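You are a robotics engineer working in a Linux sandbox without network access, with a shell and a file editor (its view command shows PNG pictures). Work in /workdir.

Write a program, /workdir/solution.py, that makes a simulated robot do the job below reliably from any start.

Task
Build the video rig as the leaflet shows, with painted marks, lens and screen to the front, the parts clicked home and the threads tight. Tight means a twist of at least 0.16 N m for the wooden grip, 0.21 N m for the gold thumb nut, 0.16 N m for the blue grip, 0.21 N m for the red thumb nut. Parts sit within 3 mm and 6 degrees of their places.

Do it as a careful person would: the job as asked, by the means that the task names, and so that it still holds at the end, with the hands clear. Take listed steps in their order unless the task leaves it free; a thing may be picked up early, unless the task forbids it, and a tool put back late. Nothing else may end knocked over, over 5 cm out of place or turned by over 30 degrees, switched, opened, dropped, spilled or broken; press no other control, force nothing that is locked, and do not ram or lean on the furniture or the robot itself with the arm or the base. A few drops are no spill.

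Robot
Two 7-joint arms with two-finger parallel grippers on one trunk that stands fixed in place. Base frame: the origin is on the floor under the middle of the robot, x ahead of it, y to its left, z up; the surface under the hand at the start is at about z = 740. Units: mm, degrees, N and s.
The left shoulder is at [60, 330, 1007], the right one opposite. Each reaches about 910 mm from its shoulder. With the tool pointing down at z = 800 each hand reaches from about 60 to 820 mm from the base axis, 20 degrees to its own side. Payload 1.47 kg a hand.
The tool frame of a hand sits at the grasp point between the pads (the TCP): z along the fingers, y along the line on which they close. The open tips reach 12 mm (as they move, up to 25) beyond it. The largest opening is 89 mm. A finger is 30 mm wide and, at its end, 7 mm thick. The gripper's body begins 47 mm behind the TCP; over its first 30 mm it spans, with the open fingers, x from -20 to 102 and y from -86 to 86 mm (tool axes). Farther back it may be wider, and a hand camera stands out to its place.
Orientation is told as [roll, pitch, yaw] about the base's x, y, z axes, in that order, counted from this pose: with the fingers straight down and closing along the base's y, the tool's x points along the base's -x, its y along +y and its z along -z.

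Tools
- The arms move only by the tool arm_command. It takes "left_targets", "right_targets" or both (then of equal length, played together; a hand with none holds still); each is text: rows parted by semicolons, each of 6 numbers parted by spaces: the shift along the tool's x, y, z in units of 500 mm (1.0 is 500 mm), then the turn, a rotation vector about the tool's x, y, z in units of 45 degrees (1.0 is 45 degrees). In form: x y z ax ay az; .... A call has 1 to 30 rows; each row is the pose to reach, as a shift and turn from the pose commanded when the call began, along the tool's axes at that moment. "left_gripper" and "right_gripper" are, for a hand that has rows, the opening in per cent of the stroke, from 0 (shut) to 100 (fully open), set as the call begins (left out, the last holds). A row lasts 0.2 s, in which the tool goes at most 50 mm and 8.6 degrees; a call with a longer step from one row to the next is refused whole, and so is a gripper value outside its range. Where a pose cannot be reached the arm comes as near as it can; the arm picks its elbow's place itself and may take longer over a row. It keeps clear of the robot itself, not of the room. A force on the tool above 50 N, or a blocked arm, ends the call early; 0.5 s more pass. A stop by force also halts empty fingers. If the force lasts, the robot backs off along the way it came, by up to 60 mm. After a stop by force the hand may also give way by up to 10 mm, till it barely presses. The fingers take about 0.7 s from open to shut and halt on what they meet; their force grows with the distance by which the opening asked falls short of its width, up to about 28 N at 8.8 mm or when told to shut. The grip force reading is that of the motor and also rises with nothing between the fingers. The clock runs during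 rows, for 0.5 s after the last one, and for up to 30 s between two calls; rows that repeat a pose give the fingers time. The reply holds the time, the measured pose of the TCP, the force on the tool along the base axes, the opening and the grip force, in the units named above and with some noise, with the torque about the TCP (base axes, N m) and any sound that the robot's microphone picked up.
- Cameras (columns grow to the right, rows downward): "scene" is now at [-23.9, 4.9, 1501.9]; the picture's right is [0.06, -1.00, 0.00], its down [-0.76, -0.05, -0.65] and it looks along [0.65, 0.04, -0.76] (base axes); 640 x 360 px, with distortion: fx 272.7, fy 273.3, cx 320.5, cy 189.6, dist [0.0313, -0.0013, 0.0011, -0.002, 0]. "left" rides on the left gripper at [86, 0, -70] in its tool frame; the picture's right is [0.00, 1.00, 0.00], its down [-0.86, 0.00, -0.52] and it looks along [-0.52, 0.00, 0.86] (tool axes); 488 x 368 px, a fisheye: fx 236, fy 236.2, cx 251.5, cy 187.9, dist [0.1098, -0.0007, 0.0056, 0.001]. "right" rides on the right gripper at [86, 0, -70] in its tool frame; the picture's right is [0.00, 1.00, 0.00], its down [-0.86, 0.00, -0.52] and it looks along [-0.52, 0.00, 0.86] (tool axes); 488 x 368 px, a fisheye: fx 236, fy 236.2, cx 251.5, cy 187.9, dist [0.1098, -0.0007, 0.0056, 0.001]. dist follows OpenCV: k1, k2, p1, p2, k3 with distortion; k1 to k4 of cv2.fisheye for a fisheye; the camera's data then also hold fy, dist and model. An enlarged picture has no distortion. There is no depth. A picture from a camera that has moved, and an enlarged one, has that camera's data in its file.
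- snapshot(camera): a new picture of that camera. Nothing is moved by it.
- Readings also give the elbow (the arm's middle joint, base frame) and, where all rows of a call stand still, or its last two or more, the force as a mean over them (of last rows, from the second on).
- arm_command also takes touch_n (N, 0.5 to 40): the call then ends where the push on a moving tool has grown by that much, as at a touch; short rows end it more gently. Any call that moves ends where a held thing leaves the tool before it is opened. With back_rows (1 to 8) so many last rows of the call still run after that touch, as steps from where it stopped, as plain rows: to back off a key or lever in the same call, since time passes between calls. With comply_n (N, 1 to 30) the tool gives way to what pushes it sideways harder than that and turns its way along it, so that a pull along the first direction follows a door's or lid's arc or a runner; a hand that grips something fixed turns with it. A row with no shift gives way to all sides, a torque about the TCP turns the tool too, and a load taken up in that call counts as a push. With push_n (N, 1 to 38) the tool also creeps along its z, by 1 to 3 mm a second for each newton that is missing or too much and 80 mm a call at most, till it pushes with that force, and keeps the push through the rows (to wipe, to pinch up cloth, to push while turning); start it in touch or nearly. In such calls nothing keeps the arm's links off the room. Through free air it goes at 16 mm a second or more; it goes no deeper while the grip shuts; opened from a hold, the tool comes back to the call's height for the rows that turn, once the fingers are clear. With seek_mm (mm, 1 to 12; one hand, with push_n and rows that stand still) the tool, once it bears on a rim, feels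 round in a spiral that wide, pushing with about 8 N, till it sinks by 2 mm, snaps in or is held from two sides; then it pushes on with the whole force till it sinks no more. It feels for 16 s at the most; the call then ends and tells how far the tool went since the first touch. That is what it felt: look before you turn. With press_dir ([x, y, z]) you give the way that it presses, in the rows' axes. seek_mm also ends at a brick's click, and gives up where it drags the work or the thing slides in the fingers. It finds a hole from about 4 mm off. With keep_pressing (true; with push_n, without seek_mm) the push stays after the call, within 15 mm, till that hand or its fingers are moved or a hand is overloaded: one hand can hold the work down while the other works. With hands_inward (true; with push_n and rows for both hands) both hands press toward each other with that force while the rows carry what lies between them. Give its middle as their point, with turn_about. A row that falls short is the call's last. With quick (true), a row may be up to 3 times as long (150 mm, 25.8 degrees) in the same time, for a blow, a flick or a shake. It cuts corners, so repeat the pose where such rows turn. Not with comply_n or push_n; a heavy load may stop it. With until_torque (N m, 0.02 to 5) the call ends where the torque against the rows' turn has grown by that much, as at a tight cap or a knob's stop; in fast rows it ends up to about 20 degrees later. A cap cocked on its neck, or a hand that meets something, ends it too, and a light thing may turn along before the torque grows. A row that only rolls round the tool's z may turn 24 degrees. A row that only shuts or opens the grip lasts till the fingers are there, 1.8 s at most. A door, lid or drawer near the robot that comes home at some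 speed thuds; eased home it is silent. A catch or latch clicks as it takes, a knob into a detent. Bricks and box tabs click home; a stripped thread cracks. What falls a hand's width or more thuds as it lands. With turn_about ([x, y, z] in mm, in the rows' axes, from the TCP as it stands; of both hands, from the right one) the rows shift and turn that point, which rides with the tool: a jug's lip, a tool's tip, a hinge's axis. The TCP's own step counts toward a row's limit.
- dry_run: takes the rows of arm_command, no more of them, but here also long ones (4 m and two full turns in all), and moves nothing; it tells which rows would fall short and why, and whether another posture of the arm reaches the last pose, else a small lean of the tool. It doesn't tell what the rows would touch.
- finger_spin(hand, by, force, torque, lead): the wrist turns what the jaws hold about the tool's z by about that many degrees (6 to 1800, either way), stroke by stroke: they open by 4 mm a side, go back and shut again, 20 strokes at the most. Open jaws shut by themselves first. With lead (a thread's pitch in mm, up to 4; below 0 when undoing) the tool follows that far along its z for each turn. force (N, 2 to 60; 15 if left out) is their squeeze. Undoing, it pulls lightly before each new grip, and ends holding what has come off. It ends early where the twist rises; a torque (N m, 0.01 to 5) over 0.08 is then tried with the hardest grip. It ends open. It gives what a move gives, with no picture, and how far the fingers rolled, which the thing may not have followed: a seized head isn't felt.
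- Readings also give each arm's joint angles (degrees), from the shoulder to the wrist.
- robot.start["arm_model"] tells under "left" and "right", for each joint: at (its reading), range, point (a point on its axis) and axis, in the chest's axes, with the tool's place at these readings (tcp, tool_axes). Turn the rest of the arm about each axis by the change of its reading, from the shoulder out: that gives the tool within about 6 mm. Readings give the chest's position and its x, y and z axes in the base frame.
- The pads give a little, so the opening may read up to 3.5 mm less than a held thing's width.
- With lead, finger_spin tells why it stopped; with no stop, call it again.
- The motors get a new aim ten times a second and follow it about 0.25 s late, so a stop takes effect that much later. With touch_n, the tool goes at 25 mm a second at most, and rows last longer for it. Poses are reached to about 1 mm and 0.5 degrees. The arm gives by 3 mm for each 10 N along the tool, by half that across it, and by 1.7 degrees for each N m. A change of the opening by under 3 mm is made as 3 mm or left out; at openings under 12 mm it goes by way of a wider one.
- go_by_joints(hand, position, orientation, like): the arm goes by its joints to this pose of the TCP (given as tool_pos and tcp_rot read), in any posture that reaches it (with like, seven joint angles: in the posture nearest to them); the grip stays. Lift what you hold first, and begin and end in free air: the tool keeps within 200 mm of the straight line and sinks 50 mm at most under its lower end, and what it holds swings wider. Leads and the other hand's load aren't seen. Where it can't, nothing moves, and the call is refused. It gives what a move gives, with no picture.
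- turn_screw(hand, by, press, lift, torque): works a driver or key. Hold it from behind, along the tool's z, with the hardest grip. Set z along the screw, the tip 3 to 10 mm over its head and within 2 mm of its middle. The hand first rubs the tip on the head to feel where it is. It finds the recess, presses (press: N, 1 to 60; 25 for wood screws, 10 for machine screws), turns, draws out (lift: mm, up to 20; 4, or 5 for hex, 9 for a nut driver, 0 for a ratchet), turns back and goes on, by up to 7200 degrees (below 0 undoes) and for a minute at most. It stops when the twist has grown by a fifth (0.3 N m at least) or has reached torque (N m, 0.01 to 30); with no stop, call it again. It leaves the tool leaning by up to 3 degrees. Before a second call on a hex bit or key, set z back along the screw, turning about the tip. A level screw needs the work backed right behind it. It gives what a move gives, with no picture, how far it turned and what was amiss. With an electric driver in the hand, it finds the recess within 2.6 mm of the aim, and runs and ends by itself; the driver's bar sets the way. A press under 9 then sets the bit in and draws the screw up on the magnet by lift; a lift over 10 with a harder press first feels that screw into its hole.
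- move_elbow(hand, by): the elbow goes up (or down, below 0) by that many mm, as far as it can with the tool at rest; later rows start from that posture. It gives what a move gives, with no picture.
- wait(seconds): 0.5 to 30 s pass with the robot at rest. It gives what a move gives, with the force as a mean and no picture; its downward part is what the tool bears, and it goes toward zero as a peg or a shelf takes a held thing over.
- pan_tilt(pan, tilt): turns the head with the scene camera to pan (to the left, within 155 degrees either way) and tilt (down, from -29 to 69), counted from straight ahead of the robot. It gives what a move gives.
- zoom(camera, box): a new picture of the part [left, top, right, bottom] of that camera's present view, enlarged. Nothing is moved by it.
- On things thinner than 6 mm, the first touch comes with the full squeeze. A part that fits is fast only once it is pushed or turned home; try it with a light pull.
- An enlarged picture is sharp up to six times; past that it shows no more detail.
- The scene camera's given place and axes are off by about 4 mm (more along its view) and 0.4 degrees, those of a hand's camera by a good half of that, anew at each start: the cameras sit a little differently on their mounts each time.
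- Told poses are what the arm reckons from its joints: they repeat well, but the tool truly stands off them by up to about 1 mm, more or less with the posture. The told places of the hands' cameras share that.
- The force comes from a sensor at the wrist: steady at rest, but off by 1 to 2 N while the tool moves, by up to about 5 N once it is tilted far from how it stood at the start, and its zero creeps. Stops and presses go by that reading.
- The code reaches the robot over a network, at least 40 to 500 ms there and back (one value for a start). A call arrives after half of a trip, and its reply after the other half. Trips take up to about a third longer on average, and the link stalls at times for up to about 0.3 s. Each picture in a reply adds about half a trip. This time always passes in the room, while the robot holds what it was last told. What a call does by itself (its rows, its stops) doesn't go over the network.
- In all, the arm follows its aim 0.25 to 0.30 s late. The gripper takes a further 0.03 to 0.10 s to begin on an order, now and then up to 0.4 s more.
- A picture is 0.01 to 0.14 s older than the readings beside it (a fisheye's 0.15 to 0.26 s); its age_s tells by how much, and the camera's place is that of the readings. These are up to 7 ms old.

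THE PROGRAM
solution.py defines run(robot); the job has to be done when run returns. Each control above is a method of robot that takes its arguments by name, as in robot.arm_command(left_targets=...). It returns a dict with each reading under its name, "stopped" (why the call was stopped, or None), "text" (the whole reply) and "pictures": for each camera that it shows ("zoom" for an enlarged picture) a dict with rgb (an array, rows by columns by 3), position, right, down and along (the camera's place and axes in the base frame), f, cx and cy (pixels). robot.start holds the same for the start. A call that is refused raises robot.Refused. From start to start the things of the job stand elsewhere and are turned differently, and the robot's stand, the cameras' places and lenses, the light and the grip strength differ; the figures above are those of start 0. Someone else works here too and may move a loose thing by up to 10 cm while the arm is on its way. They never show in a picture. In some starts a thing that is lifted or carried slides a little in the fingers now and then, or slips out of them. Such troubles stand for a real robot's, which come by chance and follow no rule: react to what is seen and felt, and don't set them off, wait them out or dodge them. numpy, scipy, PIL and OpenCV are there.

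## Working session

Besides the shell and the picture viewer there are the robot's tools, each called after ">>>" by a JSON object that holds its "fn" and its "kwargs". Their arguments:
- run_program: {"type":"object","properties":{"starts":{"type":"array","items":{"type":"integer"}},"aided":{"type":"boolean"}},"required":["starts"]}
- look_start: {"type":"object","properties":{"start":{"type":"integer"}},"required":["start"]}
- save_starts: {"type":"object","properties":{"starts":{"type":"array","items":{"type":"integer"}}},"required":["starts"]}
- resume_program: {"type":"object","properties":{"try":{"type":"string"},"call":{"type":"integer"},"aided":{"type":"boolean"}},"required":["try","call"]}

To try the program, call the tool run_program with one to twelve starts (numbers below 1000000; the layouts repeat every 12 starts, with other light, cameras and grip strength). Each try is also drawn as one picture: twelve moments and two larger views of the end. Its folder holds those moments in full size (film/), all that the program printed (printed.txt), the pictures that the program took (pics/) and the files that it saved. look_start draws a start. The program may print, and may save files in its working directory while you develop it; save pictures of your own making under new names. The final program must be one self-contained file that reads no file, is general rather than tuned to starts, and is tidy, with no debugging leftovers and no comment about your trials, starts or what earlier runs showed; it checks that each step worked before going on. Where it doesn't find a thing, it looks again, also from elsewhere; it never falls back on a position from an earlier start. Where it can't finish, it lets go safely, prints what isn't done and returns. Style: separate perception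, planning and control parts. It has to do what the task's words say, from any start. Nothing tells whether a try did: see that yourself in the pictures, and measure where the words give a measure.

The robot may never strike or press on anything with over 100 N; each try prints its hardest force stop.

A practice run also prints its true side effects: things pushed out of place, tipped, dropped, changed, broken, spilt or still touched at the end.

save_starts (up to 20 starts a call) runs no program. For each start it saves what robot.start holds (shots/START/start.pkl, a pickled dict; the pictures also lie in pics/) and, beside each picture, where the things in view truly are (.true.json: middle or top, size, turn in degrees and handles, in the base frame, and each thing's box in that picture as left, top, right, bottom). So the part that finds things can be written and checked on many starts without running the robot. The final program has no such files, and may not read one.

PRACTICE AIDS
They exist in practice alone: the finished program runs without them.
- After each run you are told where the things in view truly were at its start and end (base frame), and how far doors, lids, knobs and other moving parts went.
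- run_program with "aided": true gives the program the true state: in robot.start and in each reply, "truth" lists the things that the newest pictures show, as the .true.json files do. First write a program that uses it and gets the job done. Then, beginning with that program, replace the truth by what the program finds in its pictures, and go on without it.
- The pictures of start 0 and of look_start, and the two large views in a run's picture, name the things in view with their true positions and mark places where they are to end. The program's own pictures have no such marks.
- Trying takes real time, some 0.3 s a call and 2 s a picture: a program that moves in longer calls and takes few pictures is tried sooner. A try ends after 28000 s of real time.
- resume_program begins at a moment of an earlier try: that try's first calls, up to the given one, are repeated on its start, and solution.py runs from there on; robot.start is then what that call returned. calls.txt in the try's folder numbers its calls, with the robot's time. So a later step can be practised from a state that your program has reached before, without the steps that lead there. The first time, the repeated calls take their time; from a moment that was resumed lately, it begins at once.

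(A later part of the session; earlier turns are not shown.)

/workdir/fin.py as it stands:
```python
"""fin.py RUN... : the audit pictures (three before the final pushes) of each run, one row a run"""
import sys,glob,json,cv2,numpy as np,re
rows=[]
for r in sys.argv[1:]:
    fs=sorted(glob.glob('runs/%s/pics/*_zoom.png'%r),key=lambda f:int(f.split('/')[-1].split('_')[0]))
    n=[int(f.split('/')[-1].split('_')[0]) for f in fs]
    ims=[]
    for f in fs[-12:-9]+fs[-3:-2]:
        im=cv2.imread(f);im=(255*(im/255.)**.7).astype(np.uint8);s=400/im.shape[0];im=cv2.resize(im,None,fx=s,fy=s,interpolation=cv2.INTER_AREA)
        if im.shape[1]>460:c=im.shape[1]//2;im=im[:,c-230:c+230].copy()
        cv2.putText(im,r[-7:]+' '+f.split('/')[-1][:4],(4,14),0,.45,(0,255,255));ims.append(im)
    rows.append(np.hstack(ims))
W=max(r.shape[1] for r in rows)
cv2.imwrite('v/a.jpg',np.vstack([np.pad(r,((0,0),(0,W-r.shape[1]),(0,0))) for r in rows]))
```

>>> {"fn": "run_program", "kwargs": {"starts": [70,71,72,73,74,75], "aided": false}}

```text
start 70: the program ran to its end; ended at 2288 s after 1102 calls; force stops 0; side effects: none; picture: runs/041_start70/film.png
truly, at the start (base frame, mm): rig base plate middle [695.0, 30.0, 760.0], turned -90.0 degrees; yellow filter middle [780.0, 380.0, 794.0], turned -90.0 degrees; purple filter middle [780.0, 270.0, 794.0], turned -90.0 degrees; lens hood middle [607.0, 419.0, 788.0], turned -91.0 degrees; top bar middle [426.0, 115.0, 751.0], turned 103.0 degrees; white diffuser middle [780.0, -345.0, 779.0], turned -90.0 degrees; release plate middle [600.0, 200.0, 758.0], turned -90.0 degrees; white camera middle [670.0, 255.0, 791.0], turned -90.0 degrees; orange battery middle [582.0, 302.0, 755.0], turned -104.0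 degrees; memory card middle [540.0, 280.0, 764.0], turned -90.0 degrees; bubble level middle [370.0, 382.0, 751.0], turned 39.0 degrees; filter holder middle [715.0, 425.0, 774.0], turned 120.0 degrees; wooden grip middle [780.0, -140.0, 821.0], turned -90.0 degrees; gold thumb nut middle [635.0, -135.0, 755.0], turned -90.0 degrees; blue grip middle [705.0, -140.0, 821.0], turned -90.0 degrees; red thumb nut middle [589.0, -162.0, 755.0], turned -159.0 degrees
truly, at the end (base frame, mm): rig base plate middle [689.0, 30.0, 760.0], turned -88.0 degrees; yellow filter middle [639.0, 29.0, 815.0], turned -89.0 degrees; purple filter middle [657.0, 29.0, 815.0], turned -89.0 degrees; lens hood middle [604.0, 28.0, 812.0], turned -89.0 degrees; top bar middle [734.0, 32.0, 898.0], turned -89.0 degrees; white diffuser middle [717.0, 31.0, 949.0], turned 91.0 degrees; release plate middle [734.0, 31.0, 771.0], turned -88.0 degrees; white camera middle [714.0, 31.0, 818.0], turned -89.0 degrees; orange battery middle [738.0, 68.0, 833.0], turned -89.0 degrees; memory card middle [739.0, -7.0, 837.0], turned -89.0 degrees; bubble level middle [734.0, 31.0, 867.0], turned 91.0 degrees; filter holder middle [640.0, 29.0, 800.0], turned -89.0 degrees; wooden grip middle [732.0, 128.0, 834.0], turned 60.0 degrees; gold thumb nut middle [732.0, 128.0, 904.0], turned 11.0 degrees; blue grip middle [737.0, -66.0, 834.0], turned 26.0 degrees; red thumb nut middle [737.0, -66.0, 904.0], turned -101.0 degrees
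Setback with the diffuser: it slipped out of the fingers.
Setback with the diffuser: it slipped out of the fingers.
The rig is built.

start 71: the program ran to its end; ended at 2657 s after 1223 calls; force stops 0; side effects: none; picture: runs/041_start71/film.png
truly, at the start (base frame, mm): rig base plate middle [695.0, 30.0, 760.0], turned -90.0 degrees; yellow filter middle [780.0, 380.0, 794.0], turned -90.0 degrees; purple filter middle [780.0, 270.0, 794.0], turned -90.0 degrees; lens hood middle [482.0, 367.0, 786.0], turned 151.0 degrees; top bar middle [525.0, 30.0, 759.0], turned -90.0 degrees; white diffuser middle [780.0, -345.0, 779.0], turned -90.0 degrees; release plate middle [600.0, 200.0, 758.0], turned -90.0 degrees; white camera middle [670.0, 255.0, 791.0], turned -90.0 degrees; orange battery middle [573.0, 310.0, 755.0], turned 37.0 degrees; memory card middle [540.0, 280.0, 764.0], turned -90.0 degrees; bubble level middle [600.0, 408.0, 759.0], turned -134.0 degrees; filter holder middle [696.0, 436.0, 774.0], turned 110.0 degrees; wooden grip middle [780.0, -140.0, 821.0], turned -90.0 degrees; gold thumb nut middle [635.0, -135.0, 755.0], turned -90.0 degrees; blue grip middle [694.0, -165.0, 763.0], turned 94.0 degrees; red thumb nut middle [514.0, -248.0, 755.0], turned -158.0 degrees
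truly, at the end (base frame, mm): rig base plate middle [691.0, 31.0, 760.0], turned -90.0 degrees; yellow filter middle [641.0, 31.0, 815.0], turned -89.0 degrees; purple filter middle [659.0, 32.0, 815.0], turned -89.0 degrees; lens hood middle [605.0, 31.0, 812.0], turned -89.0 degrees; top bar middle [735.0, 31.0, 898.0], turned -90.0 degrees; white diffuser middle [718.0, 31.0, 949.0], turned -90.0 degrees; release plate middle [736.0, 31.0, 771.0], turned -90.0 degrees; white camera middle [716.0, 31.0, 818.0], turned -89.0 degrees; orange battery middle [740.0, 69.0, 833.0], turned 91.0 degrees; memory card middle [740.0, -6.0, 837.0], turned -90.0 degrees; bubble level middle [736.0, 31.0, 867.0], turned -89.0 degrees; filter holder middle [642.0, 31.0, 800.0], turned -89.0 degrees; wooden grip middle [735.0, 128.0, 834.0], turned -130.0 degrees; gold thumb nut middle [735.0, 128.0, 904.0], turned 154.0 degrees; blue grip middle [736.0, -66.0, 834.0], turned 68.0 degrees; red thumb nut middle [736.0, -66.0, 904.0], turned -63.0 degrees
Setback with the filter holder: it cannot be lined up in this grasp.
Setback with the wooden grip: it slipped out of the fingers.
Setback with the blue grip: it slipped out of the fingers.
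Setback with the red thumb nut: it slipped out of the fingers.
The rig is built.

start 72: the program ran to its end; ended at 2394 s after 1025 calls; force stops 0; side effects: none; picture: runs/041_start72/film.png
truly, at the start (base frame, mm): rig base plate middle [695.0, 30.0, 760.0], turned -90.0 degrees; yellow filter middle [780.0, 380.0, 794.0], turned -90.0 degrees; purple filter middle [780.0, 270.0, 794.0], turned -90.0 degrees; lens hood middle [486.0, 397.0, 786.0], turned 67.0 degrees; top bar middle [525.0, 30.0, 759.0], turned -90.0 degrees; white diffuser middle [780.0, -345.0, 779.0], turned -90.0 degrees; release plate middle [600.0, 200.0, 758.0], turned -90.0 degrees; white camera middle [670.0, 255.0, 791.0], turned -90.0 degrees; orange battery middle [601.0, 404.0, 755.0], turned 99.0 degrees; memory card middle [540.0, 280.0, 764.0], turned -90.0 degrees; bubble level middle [404.0, 264.0, 751.0], turned 101.0 degrees; filter holder middle [717.0, 389.0, 774.0], turned -86.0 degrees; wooden grip middle [780.0, -140.0, 821.0], turned -90.0 degrees; gold thumb nut middle [634.0, -222.0, 755.0], turned 169.0 degrees; blue grip middle [705.0, -140.0, 821.0], turned -90.0 degrees; red thumb nut middle [421.0, -131.0, 747.0], turned -100.0 degrees
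truly, at the end (base frame, mm): rig base plate middle [691.0, 31.0, 760.0], turned -90.0 degrees; yellow filter middle [641.0, 31.0, 815.0], turned -90.0 degrees; purple filter middle [659.0, 31.0, 815.0], turned -90.0 degrees; lens hood middle [605.0, 31.0, 812.0], turned -90.0 degrees; top bar middle [735.0, 30.0, 898.0], turned -90.0 degrees; white diffuser middle [718.0, 30.0, 949.0], turned -91.0 degrees; release plate middle [736.0, 31.0, 771.0], turned -90.0 degrees; white camera middle [716.0, 31.0, 818.0], turned -91.0 degrees; orange battery middle [741.0, 68.0, 833.0], turned 89.0 degrees; memory card middle [740.0, -7.0, 837.0], turned -91.0 degrees; bubble level middle [736.0, 31.0, 867.0], turned 89.0 degrees; filter holder middle [642.0, 31.0, 800.0], turned -90.0 degrees; wooden grip middle [736.0, 128.0, 834.0], turned 45.0 degrees; gold thumb nut middle [736.0, 128.0, 904.0], turned -94.0 degrees; blue grip middle [736.0, -66.0, 834.0], turned 20.0 degrees; red thumb nut middle [736.0, -66.0, 904.0], turned -69.0 degrees
Setback with the mic mount: it cannot be lined up in this grasp.
The rig is built.

start 73: the program ran to its end; ended at 2538 s after 1055 calls; force stops 0; side effects: none; picture: runs/041_start73/film.png
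truly, at the start (base frame, mm): rig base plate middle [695.0, 30.0, 760.0], turned -90.0 degrees; yellow filter middle [780.0, 380.0, 794.0], turned -90.0 degrees; purple filter middle [780.0, 270.0, 794.0], turned -90.0 degrees; lens hood middle [469.0, 364.0, 774.0], turned 67.0 degrees; top bar middle [501.0, 25.0, 759.0], turned 81.0 degrees; white diffuser middle [780.0, -345.0, 779.0], turned -90.0 degrees; release plate middle [600.0, 200.0, 758.0], turned -90.0 degrees; white camera middle [696.0, 268.0, 791.0], turned -90.0 degrees; orange battery middle [508.0, 329.0, 755.0], turned -174.0 degrees; memory card middle [540.0, 280.0, 764.0], turned -90.0 degrees; bubble level middle [597.0, 297.0, 759.0], turned -39.0 degrees; filter holder middle [646.0, 395.0, 774.0], turned -77.0 degrees; wooden grip middle [734.0, -169.0, 763.0], turned 93.0 degrees; gold thumb nut middle [633.0, -221.0, 755.0], turned 176.0 degrees; blue grip middle [708.0, -111.0, 763.0], turned 95.0 degrees; red thumb nut middle [489.0, -258.0, 752.0], turned -10.0 degrees
truly, at the end (base frame, mm): rig base plate middle [692.0, 31.0, 760.0], turned -90.0 degrees; yellow filter middle [641.0, 31.0, 815.0], turned -90.0 degrees; purple filter middle [660.0, 31.0, 815.0], turned -90.0 degrees; lens hood middle [606.0, 31.0, 812.0], turned -90.0 degrees; top bar middle [736.0, 30.0, 898.0], turned -90.0 degrees; white diffuser middle [719.0, 31.0, 949.0], turned -91.0 degrees; release plate middle [737.0, 31.0, 771.0], turned -90.0 degrees; white camera middle [717.0, 31.0, 818.0], turned -90.0 degrees; orange battery middle [741.0, 68.0, 833.0], turned -90.0 degrees; memory card middle [741.0, -7.0, 837.0], turned -91.0 degrees; bubble level middle [737.0, 31.0, 867.0], turned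 -90.0 degrees; filter holder middle [643.0, 31.0, 800.0], turned -90.0 degrees; wooden grip middle [737.0, 128.0, 834.0], turned 8.0 degrees; gold thumb nut middle [737.0, 128.0, 904.0], turned -88.0 degrees; blue grip middle [737.0, -66.0, 834.0], turned -71.0 degrees; red thumb nut middle [737.0, -66.0, 904.0], turned -65.0 degrees
The rig is built.

start 74: the program ran to its end; ended at 2340 s after 1111 calls; force stops 0; side effects: none; picture: runs/041_start74/film.png
truly, at the start (base frame, mm): rig base plate middle [695.0, 30.0, 760.0], turned -90.0 degrees; yellow filter middle [780.0, 380.0, 794.0], turned -90.0 degrees; purple filter middle [780.0, 270.0, 794.0], turned -90.0 degrees; lens hood middle [532.0, 395.0, 791.0], turned -90.0 degrees; top bar middle [410.0, 44.0, 751.0], turned 86.0 degrees; white diffuser middle [780.0, -345.0, 779.0], turned -90.0 degrees; release plate middle [733.0, 358.0, 758.0], turned 66.0 degrees; white camera middle [632.0, 259.0, 791.0], turned 167.0 degrees; orange battery middle [387.0, 413.0, 747.0], turned 102.0 degrees; memory card middle [540.0, 280.0, 764.0], turned -90.0 degrees; bubble level middle [618.0, 406.0, 759.0], turned -96.0 degrees; filter holder middle [698.0, 458.0, 773.0], turned 4.0 degrees; wooden grip middle [746.0, -133.0, 821.0], turned 52.0 degrees; gold thumb nut middle [640.0, -262.0, 755.0], turned 29.0 degrees; blue grip middle [694.0, -120.0, 763.0], turned 111.0 degrees; red thumb nut middle [603.0, -150.0, 755.0], turned -70.0 degrees
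truly, at the end (base frame, mm): rig base plate middle [691.0, 31.0, 760.0], turned -90.0 degrees; yellow filter middle [640.0, 32.0, 815.0], turned -90.0 degrees; purple filter middle [658.0, 32.0, 815.0], turned -90.0 degrees; lens hood middle [605.0, 32.0, 812.0], turned -90.0 degrees; top bar middle [735.0, 31.0, 898.0], turned -90.0 degrees; white diffuser middle [718.0, 32.0, 949.0], turned -90.0 degrees; release plate middle [736.0, 31.0, 771.0], turned -90.0 degrees; white camera middle [716.0, 31.0, 818.0], turned -90.0 degrees; orange battery middle [740.0, 68.0, 833.0], turned 90.0 degrees; memory card middle [740.0, -7.0, 837.0], turned -90.0 degrees; bubble level middle [736.0, 31.0, 867.0], turned -90.0 degrees; filter holder middle [642.0, 31.0, 800.0], turned -90.0 degrees; wooden grip middle [736.0, 128.0, 834.0], turned -101.0 degrees; gold thumb nut middle [736.0, 128.0, 904.0], turned 169.0 degrees; blue grip middle [736.0, -66.0, 834.0], turned -29.0 degrees; red thumb nut middle [736.0, -66.0, 904.0], turned -13.0 degrees
The rig is built.

start 75: the program ran to its end; ended at 2475 s after 1032 calls; force stops 0; side effects: none; picture: runs/041_start75/film.png
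truly, at the start (base frame, mm): rig base plate middle [695.0, 80.0, 760.0], turned -90.0 degrees; yellow filter middle [780.0, 430.0, 794.0], turned -90.0 degrees; purple filter middle [780.0, 320.0, 794.0], turned -90.0 degrees; lens hood middle [602.0, 467.0, 788.0], turned 114.0 degrees; top bar middle [464.0, 128.0, 756.0], turned 98.0 degrees; white diffuser middle [780.0, -295.0, 779.0], turned -90.0 degrees; release plate middle [600.0, 250.0, 758.0], turned -90.0 degrees; white camera middle [670.0, 305.0, 791.0], turned -90.0 degrees; orange battery middle [567.0, 378.0, 755.0], turned 6.0 degrees; memory card middle [540.0, 330.0, 764.0], turned -90.0 degrees; bubble level middle [395.0, 341.0, 751.0], turned -158.0 degrees; filter holder middle [690.0, 445.0, 787.0], turned -90.0 degrees; wooden grip middle [780.0, -90.0, 821.0], turned -90.0 degrees; gold thumb nut middle [635.0, -85.0, 755.0], turned -90.0 degrees; blue grip middle [705.0, -90.0, 821.0], turned -90.0 degrees; red thumb nut middle [521.0, -133.0, 755.0], turned 23.0 degrees
truly, at the end (base frame, mm): rig base plate middle [692.0, 81.0, 760.0], turned -90.0 degrees; yellow filter middle [641.0, 81.0, 815.0], turned -90.0 degrees; purple filter middle [659.0, 81.0, 815.0], turned -90.0 degrees; lens hood middle [606.0, 80.0, 812.0], turned -90.0 degrees; top bar middle [737.0, 81.0, 898.0], turned -90.0 degrees; white diffuser middle [720.0, 81.0, 949.0], turned -90.0 degrees; release plate middle [737.0, 81.0, 771.0], turned -90.0 degrees; white camera middle [717.0, 81.0, 818.0], turned -89.0 degrees; orange battery middle [740.0, 118.0, 833.0], turned -90.0 degrees; memory card middle [741.0, 43.0, 837.0], turned 90.0 degrees; bubble level middle [737.0, 81.0, 867.0], turned -179.0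 degrees; filter holder middle [643.0, 81.0, 800.0], turned -90.0 degrees; wooden grip middle [736.0, 178.0, 834.0], turned 64.0 degrees; gold thumb nut middle [736.0, 178.0, 904.0], turned 8.0 degrees; blue grip middle [737.0, -16.0, 834.0], turned 17.0 degrees; red thumb nut middle [737.0, -16.0, 904.0], turned 130.0 degrees
Setback with the memory card: it slipped out of the fingers.
Setback with the mic mount: it slipped out of the fingers.
The rig is built.
```

```bash
cd /workdir; md5sum solution.py cand_040.py; grep -n -i -B1 -A7 'diffuser"\|memory card"\|orange battery"' src/b_parts.py | head -90; sed -n '/^class Part/,/^def /p' src/b_parts.py | head -70; python3 fin.py 040_start69 041_start70 041_start71 041_start72; cp v/a.jpg v/f2.jpg; python3 fin.py 041_start73 041_start74 041_start75; cp v/a.jpg v/f3.jpg; ls v | head -80; ls *.md *.txt 2>/dev/null
```

```text
852655f6dd096a5c514d8359b5245d89  solution.py
852655f6dd096a5c514d8359b5245d89  cand_040.py
230-    Part("camera", camera_model(), "release plate", (0, 0, 14), 5, press=(1, 0, 86)),
231:    Part("orange battery", card_model(ORANGE, "orange"), "camera", (4, 37, 35.7), 29.3,
232-         turns=2, press=(0, 0, 44), mark=label(ORANGE)),
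233-    Part("bubble level", level_model(), "camera", (1, 0, 80), 6, turns=4, press=(0, 0, 22)),
234:    Part("memory card", card_model(CARD, "blue"), "camera", (4, -38, 44.7), 20.3,
235-         turns=2, press=(0, 0, 32), mark=label(CARD)),
236-    Part("purple filter", filter_model("purple"), "filter holder", (17, 0, 8), 70, "slide", turns=2, press=(0, 0, 92)),
237-    Part("yellow filter", filter_model("yellow"), "filter holder", (-0.8, 0, 8), 70, "slide", turns=2, press=(0, 0, 92)),
238-    Part("lens hood", hood_model(), "filter holder", (-18.2, 0, 8), 70, "slide",
239-         press=(0, 0, 86), tender=[(0, -38.0)], give=1.3),
240-    Part("wooden grip", grip_model("brown"), "base plate", (STUD_X, STUD_Y, 12.5), 12.5, "thread", ROUND, tight=0.16, travel=6),
241-    Part("blue grip", grip_model("blue"), "base plate", (STUD_X, -STUD_Y, 12.5), 12.5, "thread", ROUND, tight=0.16, travel=6),
--
250-         press=(0, 0, 75), mark=(([-8.1], span(60), (20.3, 29)), None, 0.25)),
251:    Part("diffuser", tabbed_model((3.9, 65.4, 45), (23.5, 61.5), "white"), "LED light", (-19.5, 0, 21.2), 46, "slide",
252-         turns=2, press=(0, 0, 62)),
253-    Part("teal battery", card_model(TEAL, "teal"), "LED light", (4, 0, 33.6), 34,
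254-         turns=2, press=(0, 0, 48), mark=label(TEAL)),
255-    Part("microphone", mic_model(), "mic mount", (0, 0, 21.8), 6.6, press=(0, 0, 26),
256-         tender=[(0, -63.1), (1, 14.9), (2, 31.8)]),
257-]
258-PARTS = {part.name: part for part in [PLATE] + KIT}
class Part:
    """A kind of thing, and how it goes into the rig."""
    name: str
    model: list
    parent: str = None
    seat: tuple = (0, 0, 0)     # its place in the parent's frame
    entry: float = 0.0          # how far it goes into or over its parent
    joint: str = "click"        # "click", "thread" or "slide"
    turns: int = 1              # in how many turns about z it looks the same
    press: tuple = ()           # the point on its top where it is pressed home
    mark: tuple = None          # the box of the mark on its front, its colour (None: any contrast) and its share of the box
    tight: float = 0.0          # the twist that its thread needs
    travel: float = 0.0         # how far its thread draws it down
    tender: tuple = ()          # faces (axis, place) that are not to be gripped
    give: float = 0.4           # the pads bear on what lies this near to a face
    fixed: bool = False         # it is always found upright

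    @cached_property
    def shape(self):
        return Shape(self.model)

    @cached_property
    def bulk(self):
        """Its centre of mass and a guess of its weight."""
        axes = [np.linspace(a, b, 25)[1::2] for a, b in zip(self.shape.low, self.shape.high)]
        grid = np.array(list(itertools.product(*axes)))
        inside = self.shape.distance(grid) < 0
        return grid[inside].mean(0), inside.mean() * np.prod(self.shape.high - self.shape.low) * 1e-5

    @cached_property
    def spins(self):
        """The turns that leave it as it is."""
        return pose(R=rot(np.outer(np.arange(self.turns) * 360 / self.turns, Z)))

    def _similar(self, turns, same, slack, share):
        """Those of the turns about its middle that change its form by little; none of them repeats another."""
        found = []
        for T in turned(np.eye(4), turns, self.shape.middle):
            known = np.array([np.eye(4)] + found)[:, None, None] @ np.array(same)[:, None] @ self.spins
            if gap(known, T)[1].min() > 20 and np.mean(self.shape.distance(apply(T, self.shape.skin)) > slack) < share:
                found.append(T)
        return found

    @cached_property
    def twins(self):
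        """The half turns after which only its mark tells the difference; no turn comes first."""
        return [np.eye(4)] + (self._similar(180 * np.array([Z, X, Y]), [np.eye(4)], 1.7, 0.06) if self.mark else [])

    @cached_property
    def lookalikes(self):
        """The turns after which it could be taken for itself at a glance."""
        return self._similar(Rotation.create_group("O").as_rotvec(degrees=True), self.twins, 4, 0.2)

    @cached_property
    def mark_place(self):
        return np.array([np.mean(limits) for limits in self.mark[0]])

    @cached_property
    def mark_normal(self):
        return -X if len(self.mark[0][0]) == 1 else Z

    @cached_property
    def faces(self):
        """The ways in which it can lie: its downward direction, and the lean in degrees that topples it."""
        if self.fixed:
            return [(-Z, 90.0)]
        vertices, centre = self.shape.vertices, self.bulk[0]
        found = []
        for *down, offset in np.unique(ConvexHull(vertices).equations.round(4) + 0.0, axis=0):
            R = frame_along(down)
a.jpg
a.png
b.jpg
b.png
b1.jpg
b2.jpg
c.jpg
c.png
c12.png
c13.png
c14.png
c15.png
c16.png
c17.png
c18.png
c19.png
c20.png
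c21.png
c22.png
c23.png
f1.jpg
f12.png
f13.png
f14.png
f15.png
f16.png
f17.png
f18.png
f19.png
f2.jpg
f20.png
f21.png
f22.png
f23.png
f3.jpg
found12.pkl
found13.pkl
found14.pkl
found15.pkl
found16.pkl
found17.pkl
found18.pkl
found19.pkl
found20.pkl
found21.pkl
found22.pkl
found23.pkl
ground12.pkl
ground13.pkl
ground14.pkl
ground15.pkl
ground16.pkl
ground17.pkl
ground18.pkl
ground19.pkl
ground20.pkl
ground21.pkl
ground22.pkl
ground23.pkl
m.jpg
m0.png
m1.jpg
m1.png
m2.jpg
mounts12.pkl
mounts13.pkl
mounts14.pkl
mounts15.pkl
mounts16.pkl
mounts17.pkl
mounts18.pkl
mounts19.pkl
mounts20.pkl
mounts21.pkl
mounts22.pkl
mounts23.pkl
o1.txt
o2.txt
fits.txt
log.txt
```

View /workdir/v/f2.jpg

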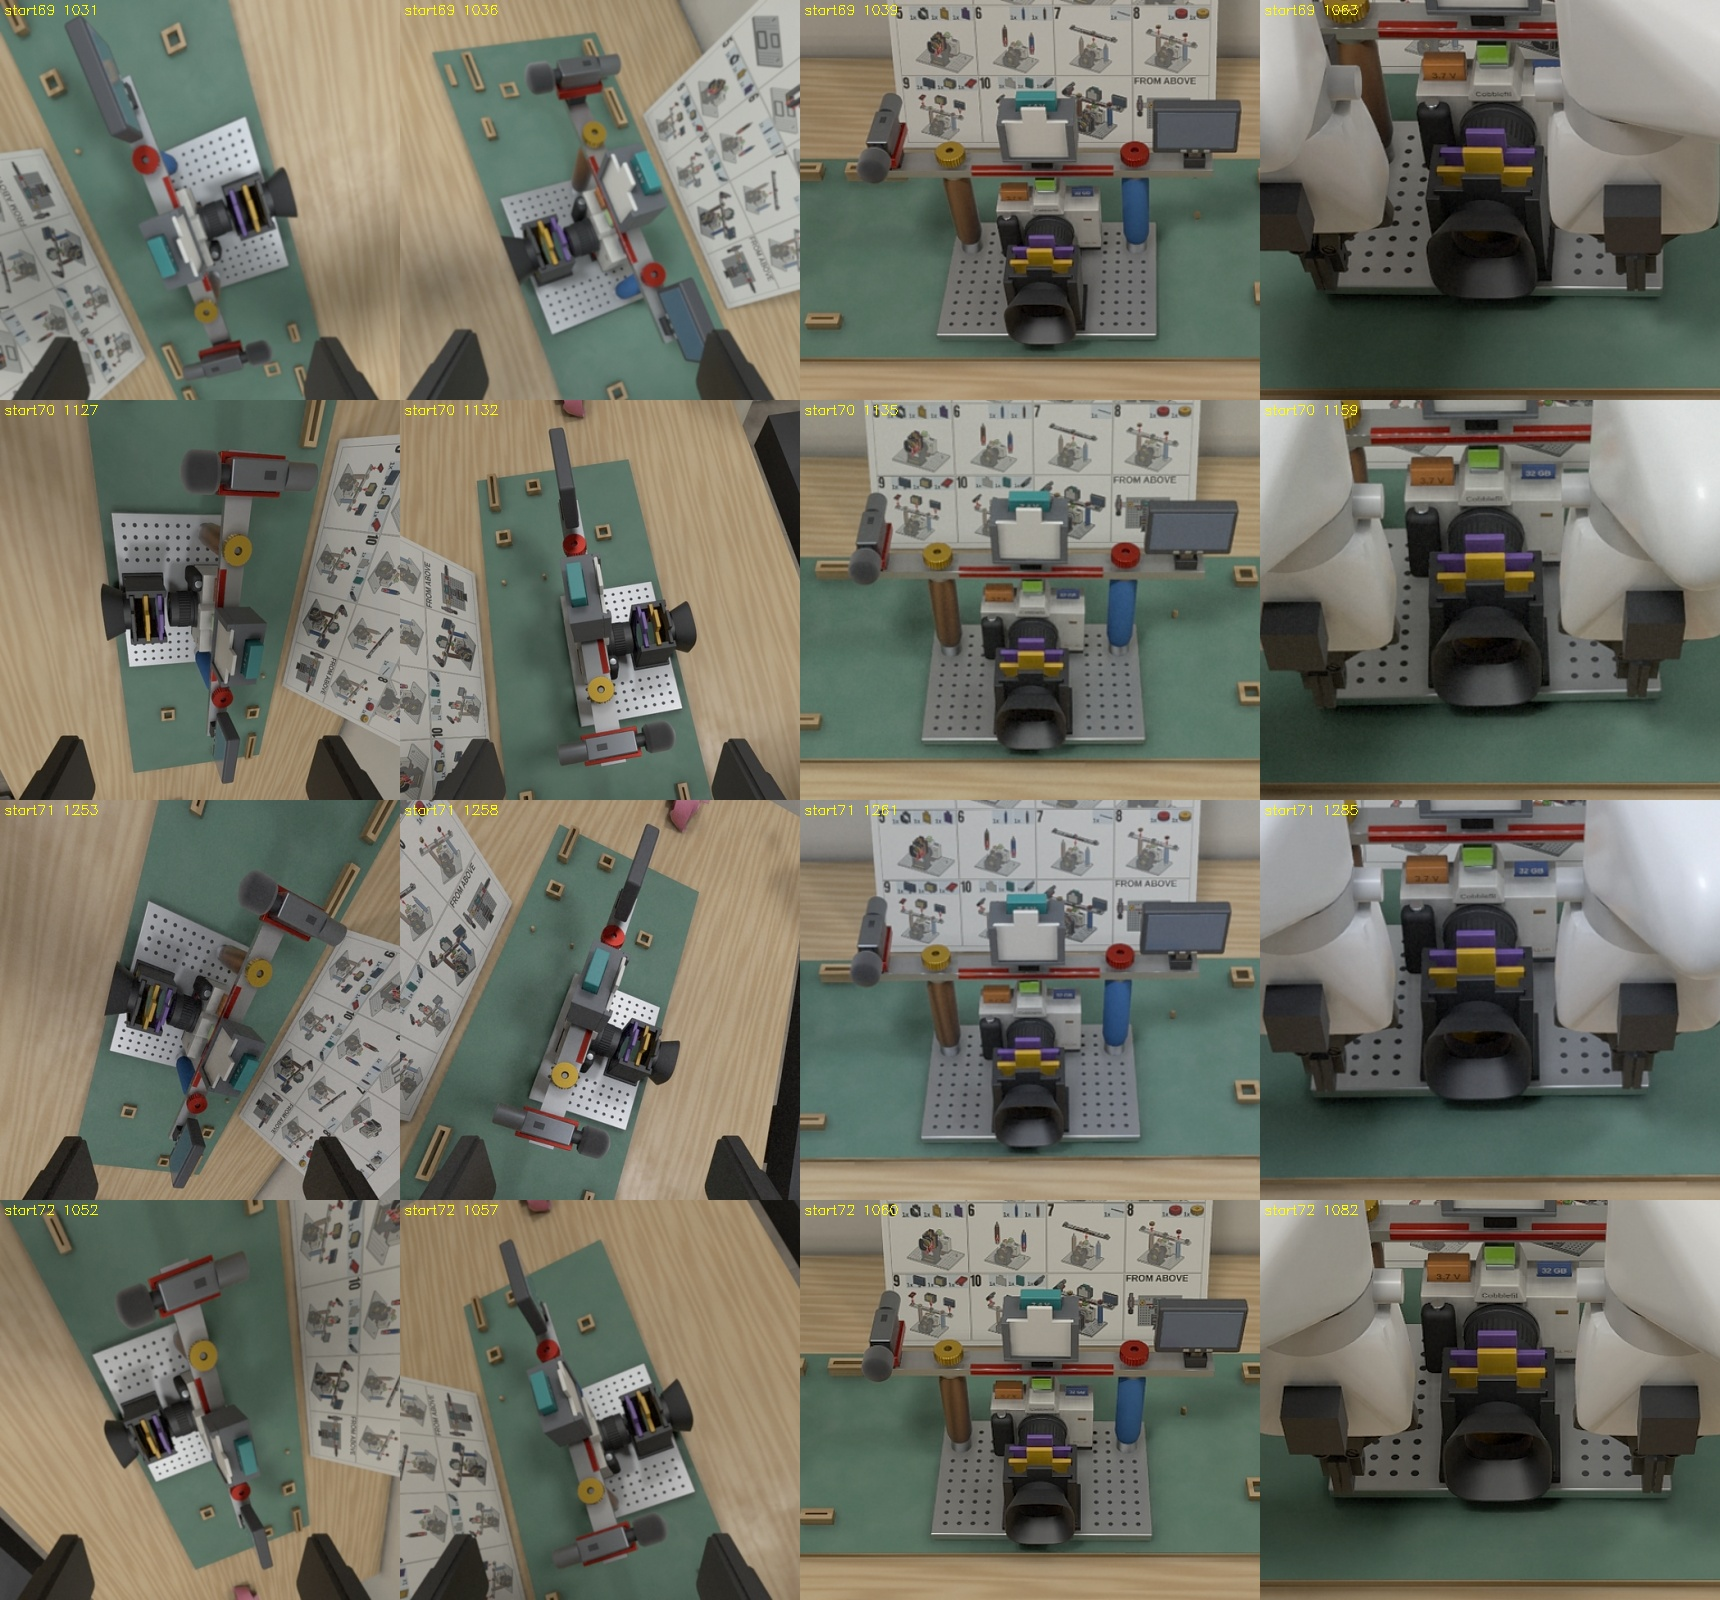

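View /workdir/v/f3.jpg

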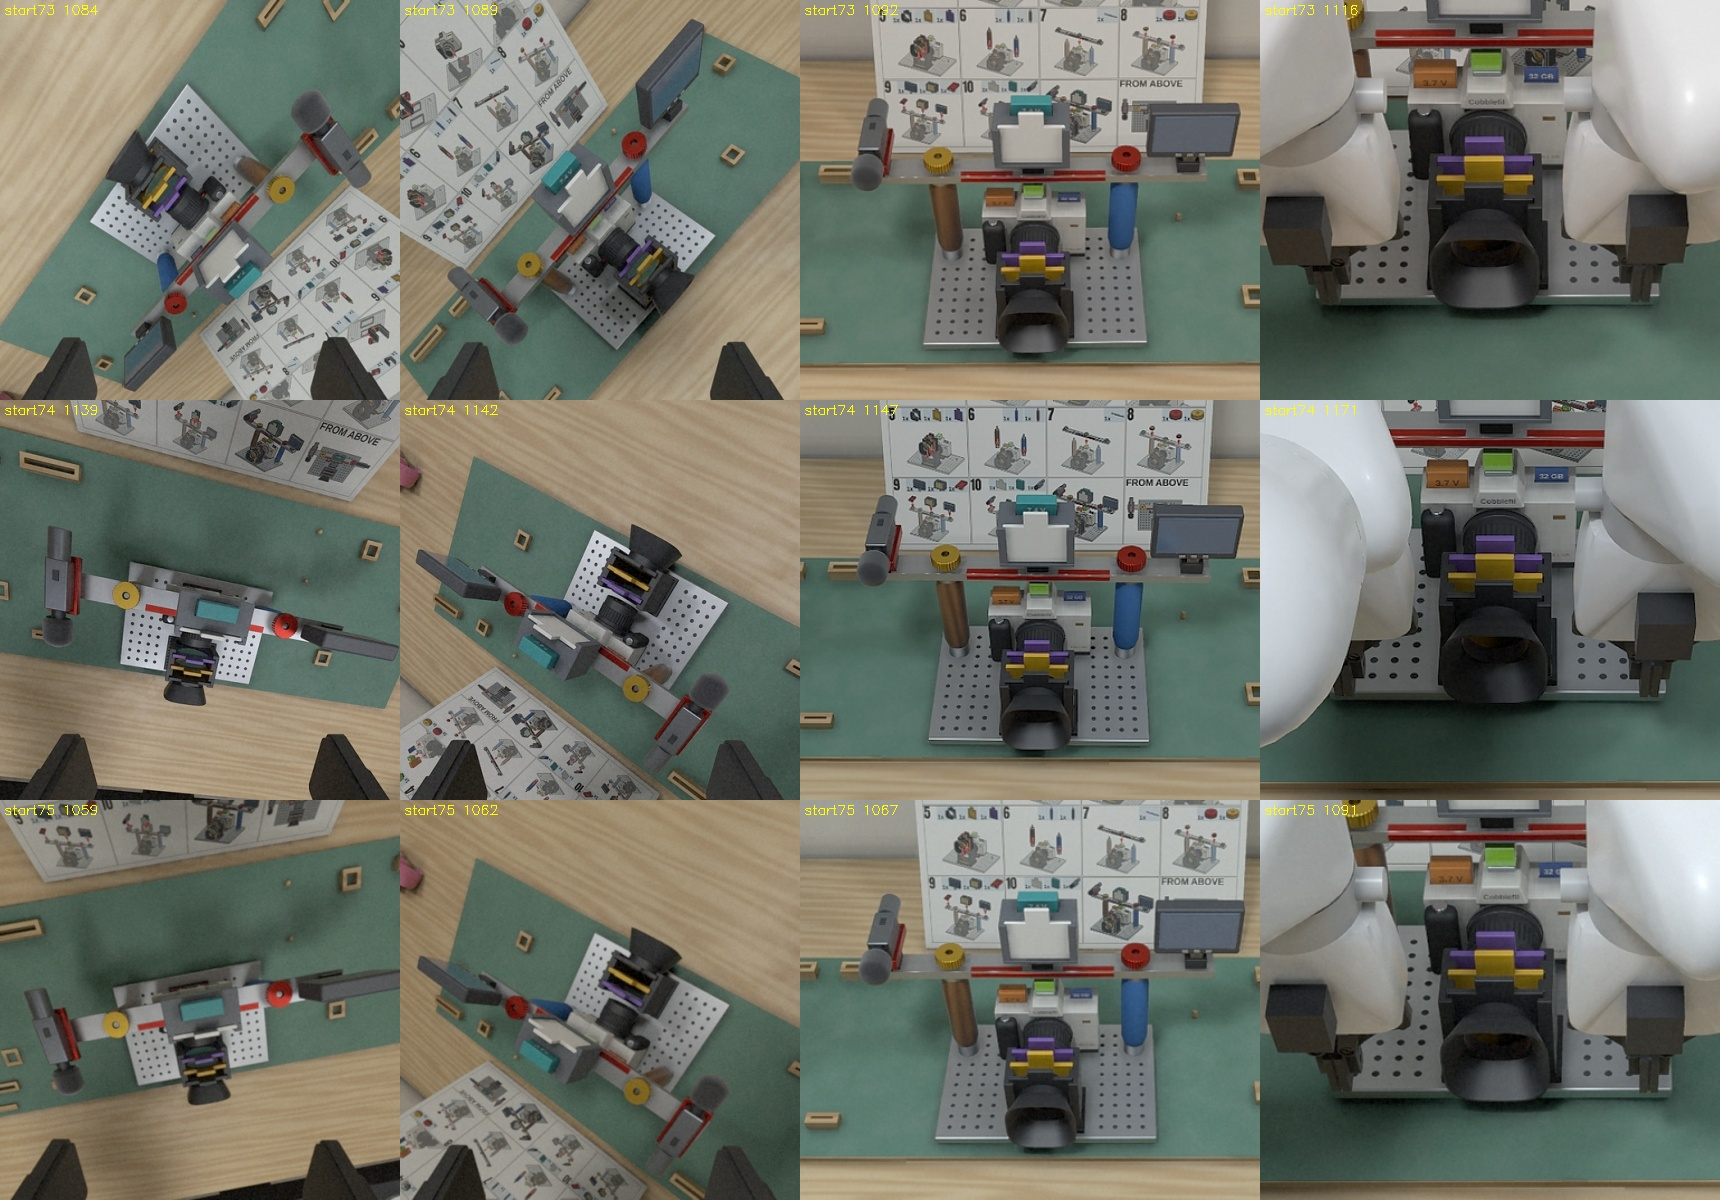

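```bash
cd /workdir; cat fin2.py; python3 fin2.py 040_start64 040_start65 040_start66 040_start68 040_start69 041_start70 041_start71 041_start72 041_start73 041_start74 041_start75; grep -n -A2 'Part("mic mount"' src/b_parts.py; echo ---; grep -nE "open\(|pickle|truth|import " solution.py; grep -niE "#.*(trial|start [0-9]|run [0-9]|debug|todo)" solution.py; cmp solution.py runs/041_start75/solution.py && cmp solution.py runs/040_start64/solution.py && echo identical
```

```text
"""fin2.py RUN... : the head's last picture of the mic mount before the light goes on"""
import sys,glob,json,cv2,numpy as np,re
ims=[]
for r in sys.argv[1:]:
    fs=sorted(glob.glob('runs/%s/pics/*_zoom.json'%r),key=lambda f:int(f.split('/')[-1].split('_')[0]))
    y0={3:80,4:-20,9:118,7:80,10:-20}
    hits=[]
    for f in fs:
        j=json.load(open(f))
        if j['position'][2]<1400:continue
        im=None;R=np.array([j['right'],j['down'],j['along']]);w,h=j.get('width',640),j.get('height',360)
        d=R.T@[(w/2-j['cx'])/j['f'],(h/2-j['cy'])/j['f'],1];p=np.array(j['position']);q=p+d*(915-p[2])/d[2]
        if abs(q[0]-640)<28 and q[1]>120 and j['f']>1200:hits.append((int(f.split('/')[-1].split('_')[0]),f,q))
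    if not hits:print(r,'none');continue
    n0=int([l for l in open("runs/%s/calls.txt"%r) if "finger_spin" in l][-1].split()[0])+30;ymax=max(h[2][1] for h in hits if h[0]>n0);hits=[h for h in hits if h[2][1]>ymax-25 and h[0]>n0]
    k=0
    while k+1<len(hits) and hits[k+1][0]-hits[k][0]<60:k+=1
    im=cv2.imread(hits[k][1][:-4]+'png');im=(255*(im/255.)**.7).astype(np.uint8)[40:320,170:470].copy()
    cv2.putText(im,r[-7:]+' %d'%hits[k][0],(4,14),0,.45,(0,255,255));ims.append(im)
cv2.imwrite('v/a.jpg',np.hstack(ims))
246:    Part("mic mount", mount_model(), "top bar", (0, SHOE_Y, 10), 13,
247-         press=(0, 0, 22), mark=(([-29.3], span(12), (21.5, 25)), "white", 0.9)),
248-    Part("LED light", light_model(), "top bar", (2.7, 0, 9.5), 13.5, press=(0, 0, 68)),
---
7:import copy
8:import itertools
9:import os
10:import re
11:from contextlib import suppress
12:from dataclasses import dataclass, field, replace
13:from functools import cached_property, lru_cache, partial
17:import cv2
18:import numpy as np
19:from scipy.optimize import least_squares
20:from scipy.spatial import ConvexHull, cKDTree
21:from scipy.spatial.transform import Rotation
identical
```

View /workdir/v/a.jpg

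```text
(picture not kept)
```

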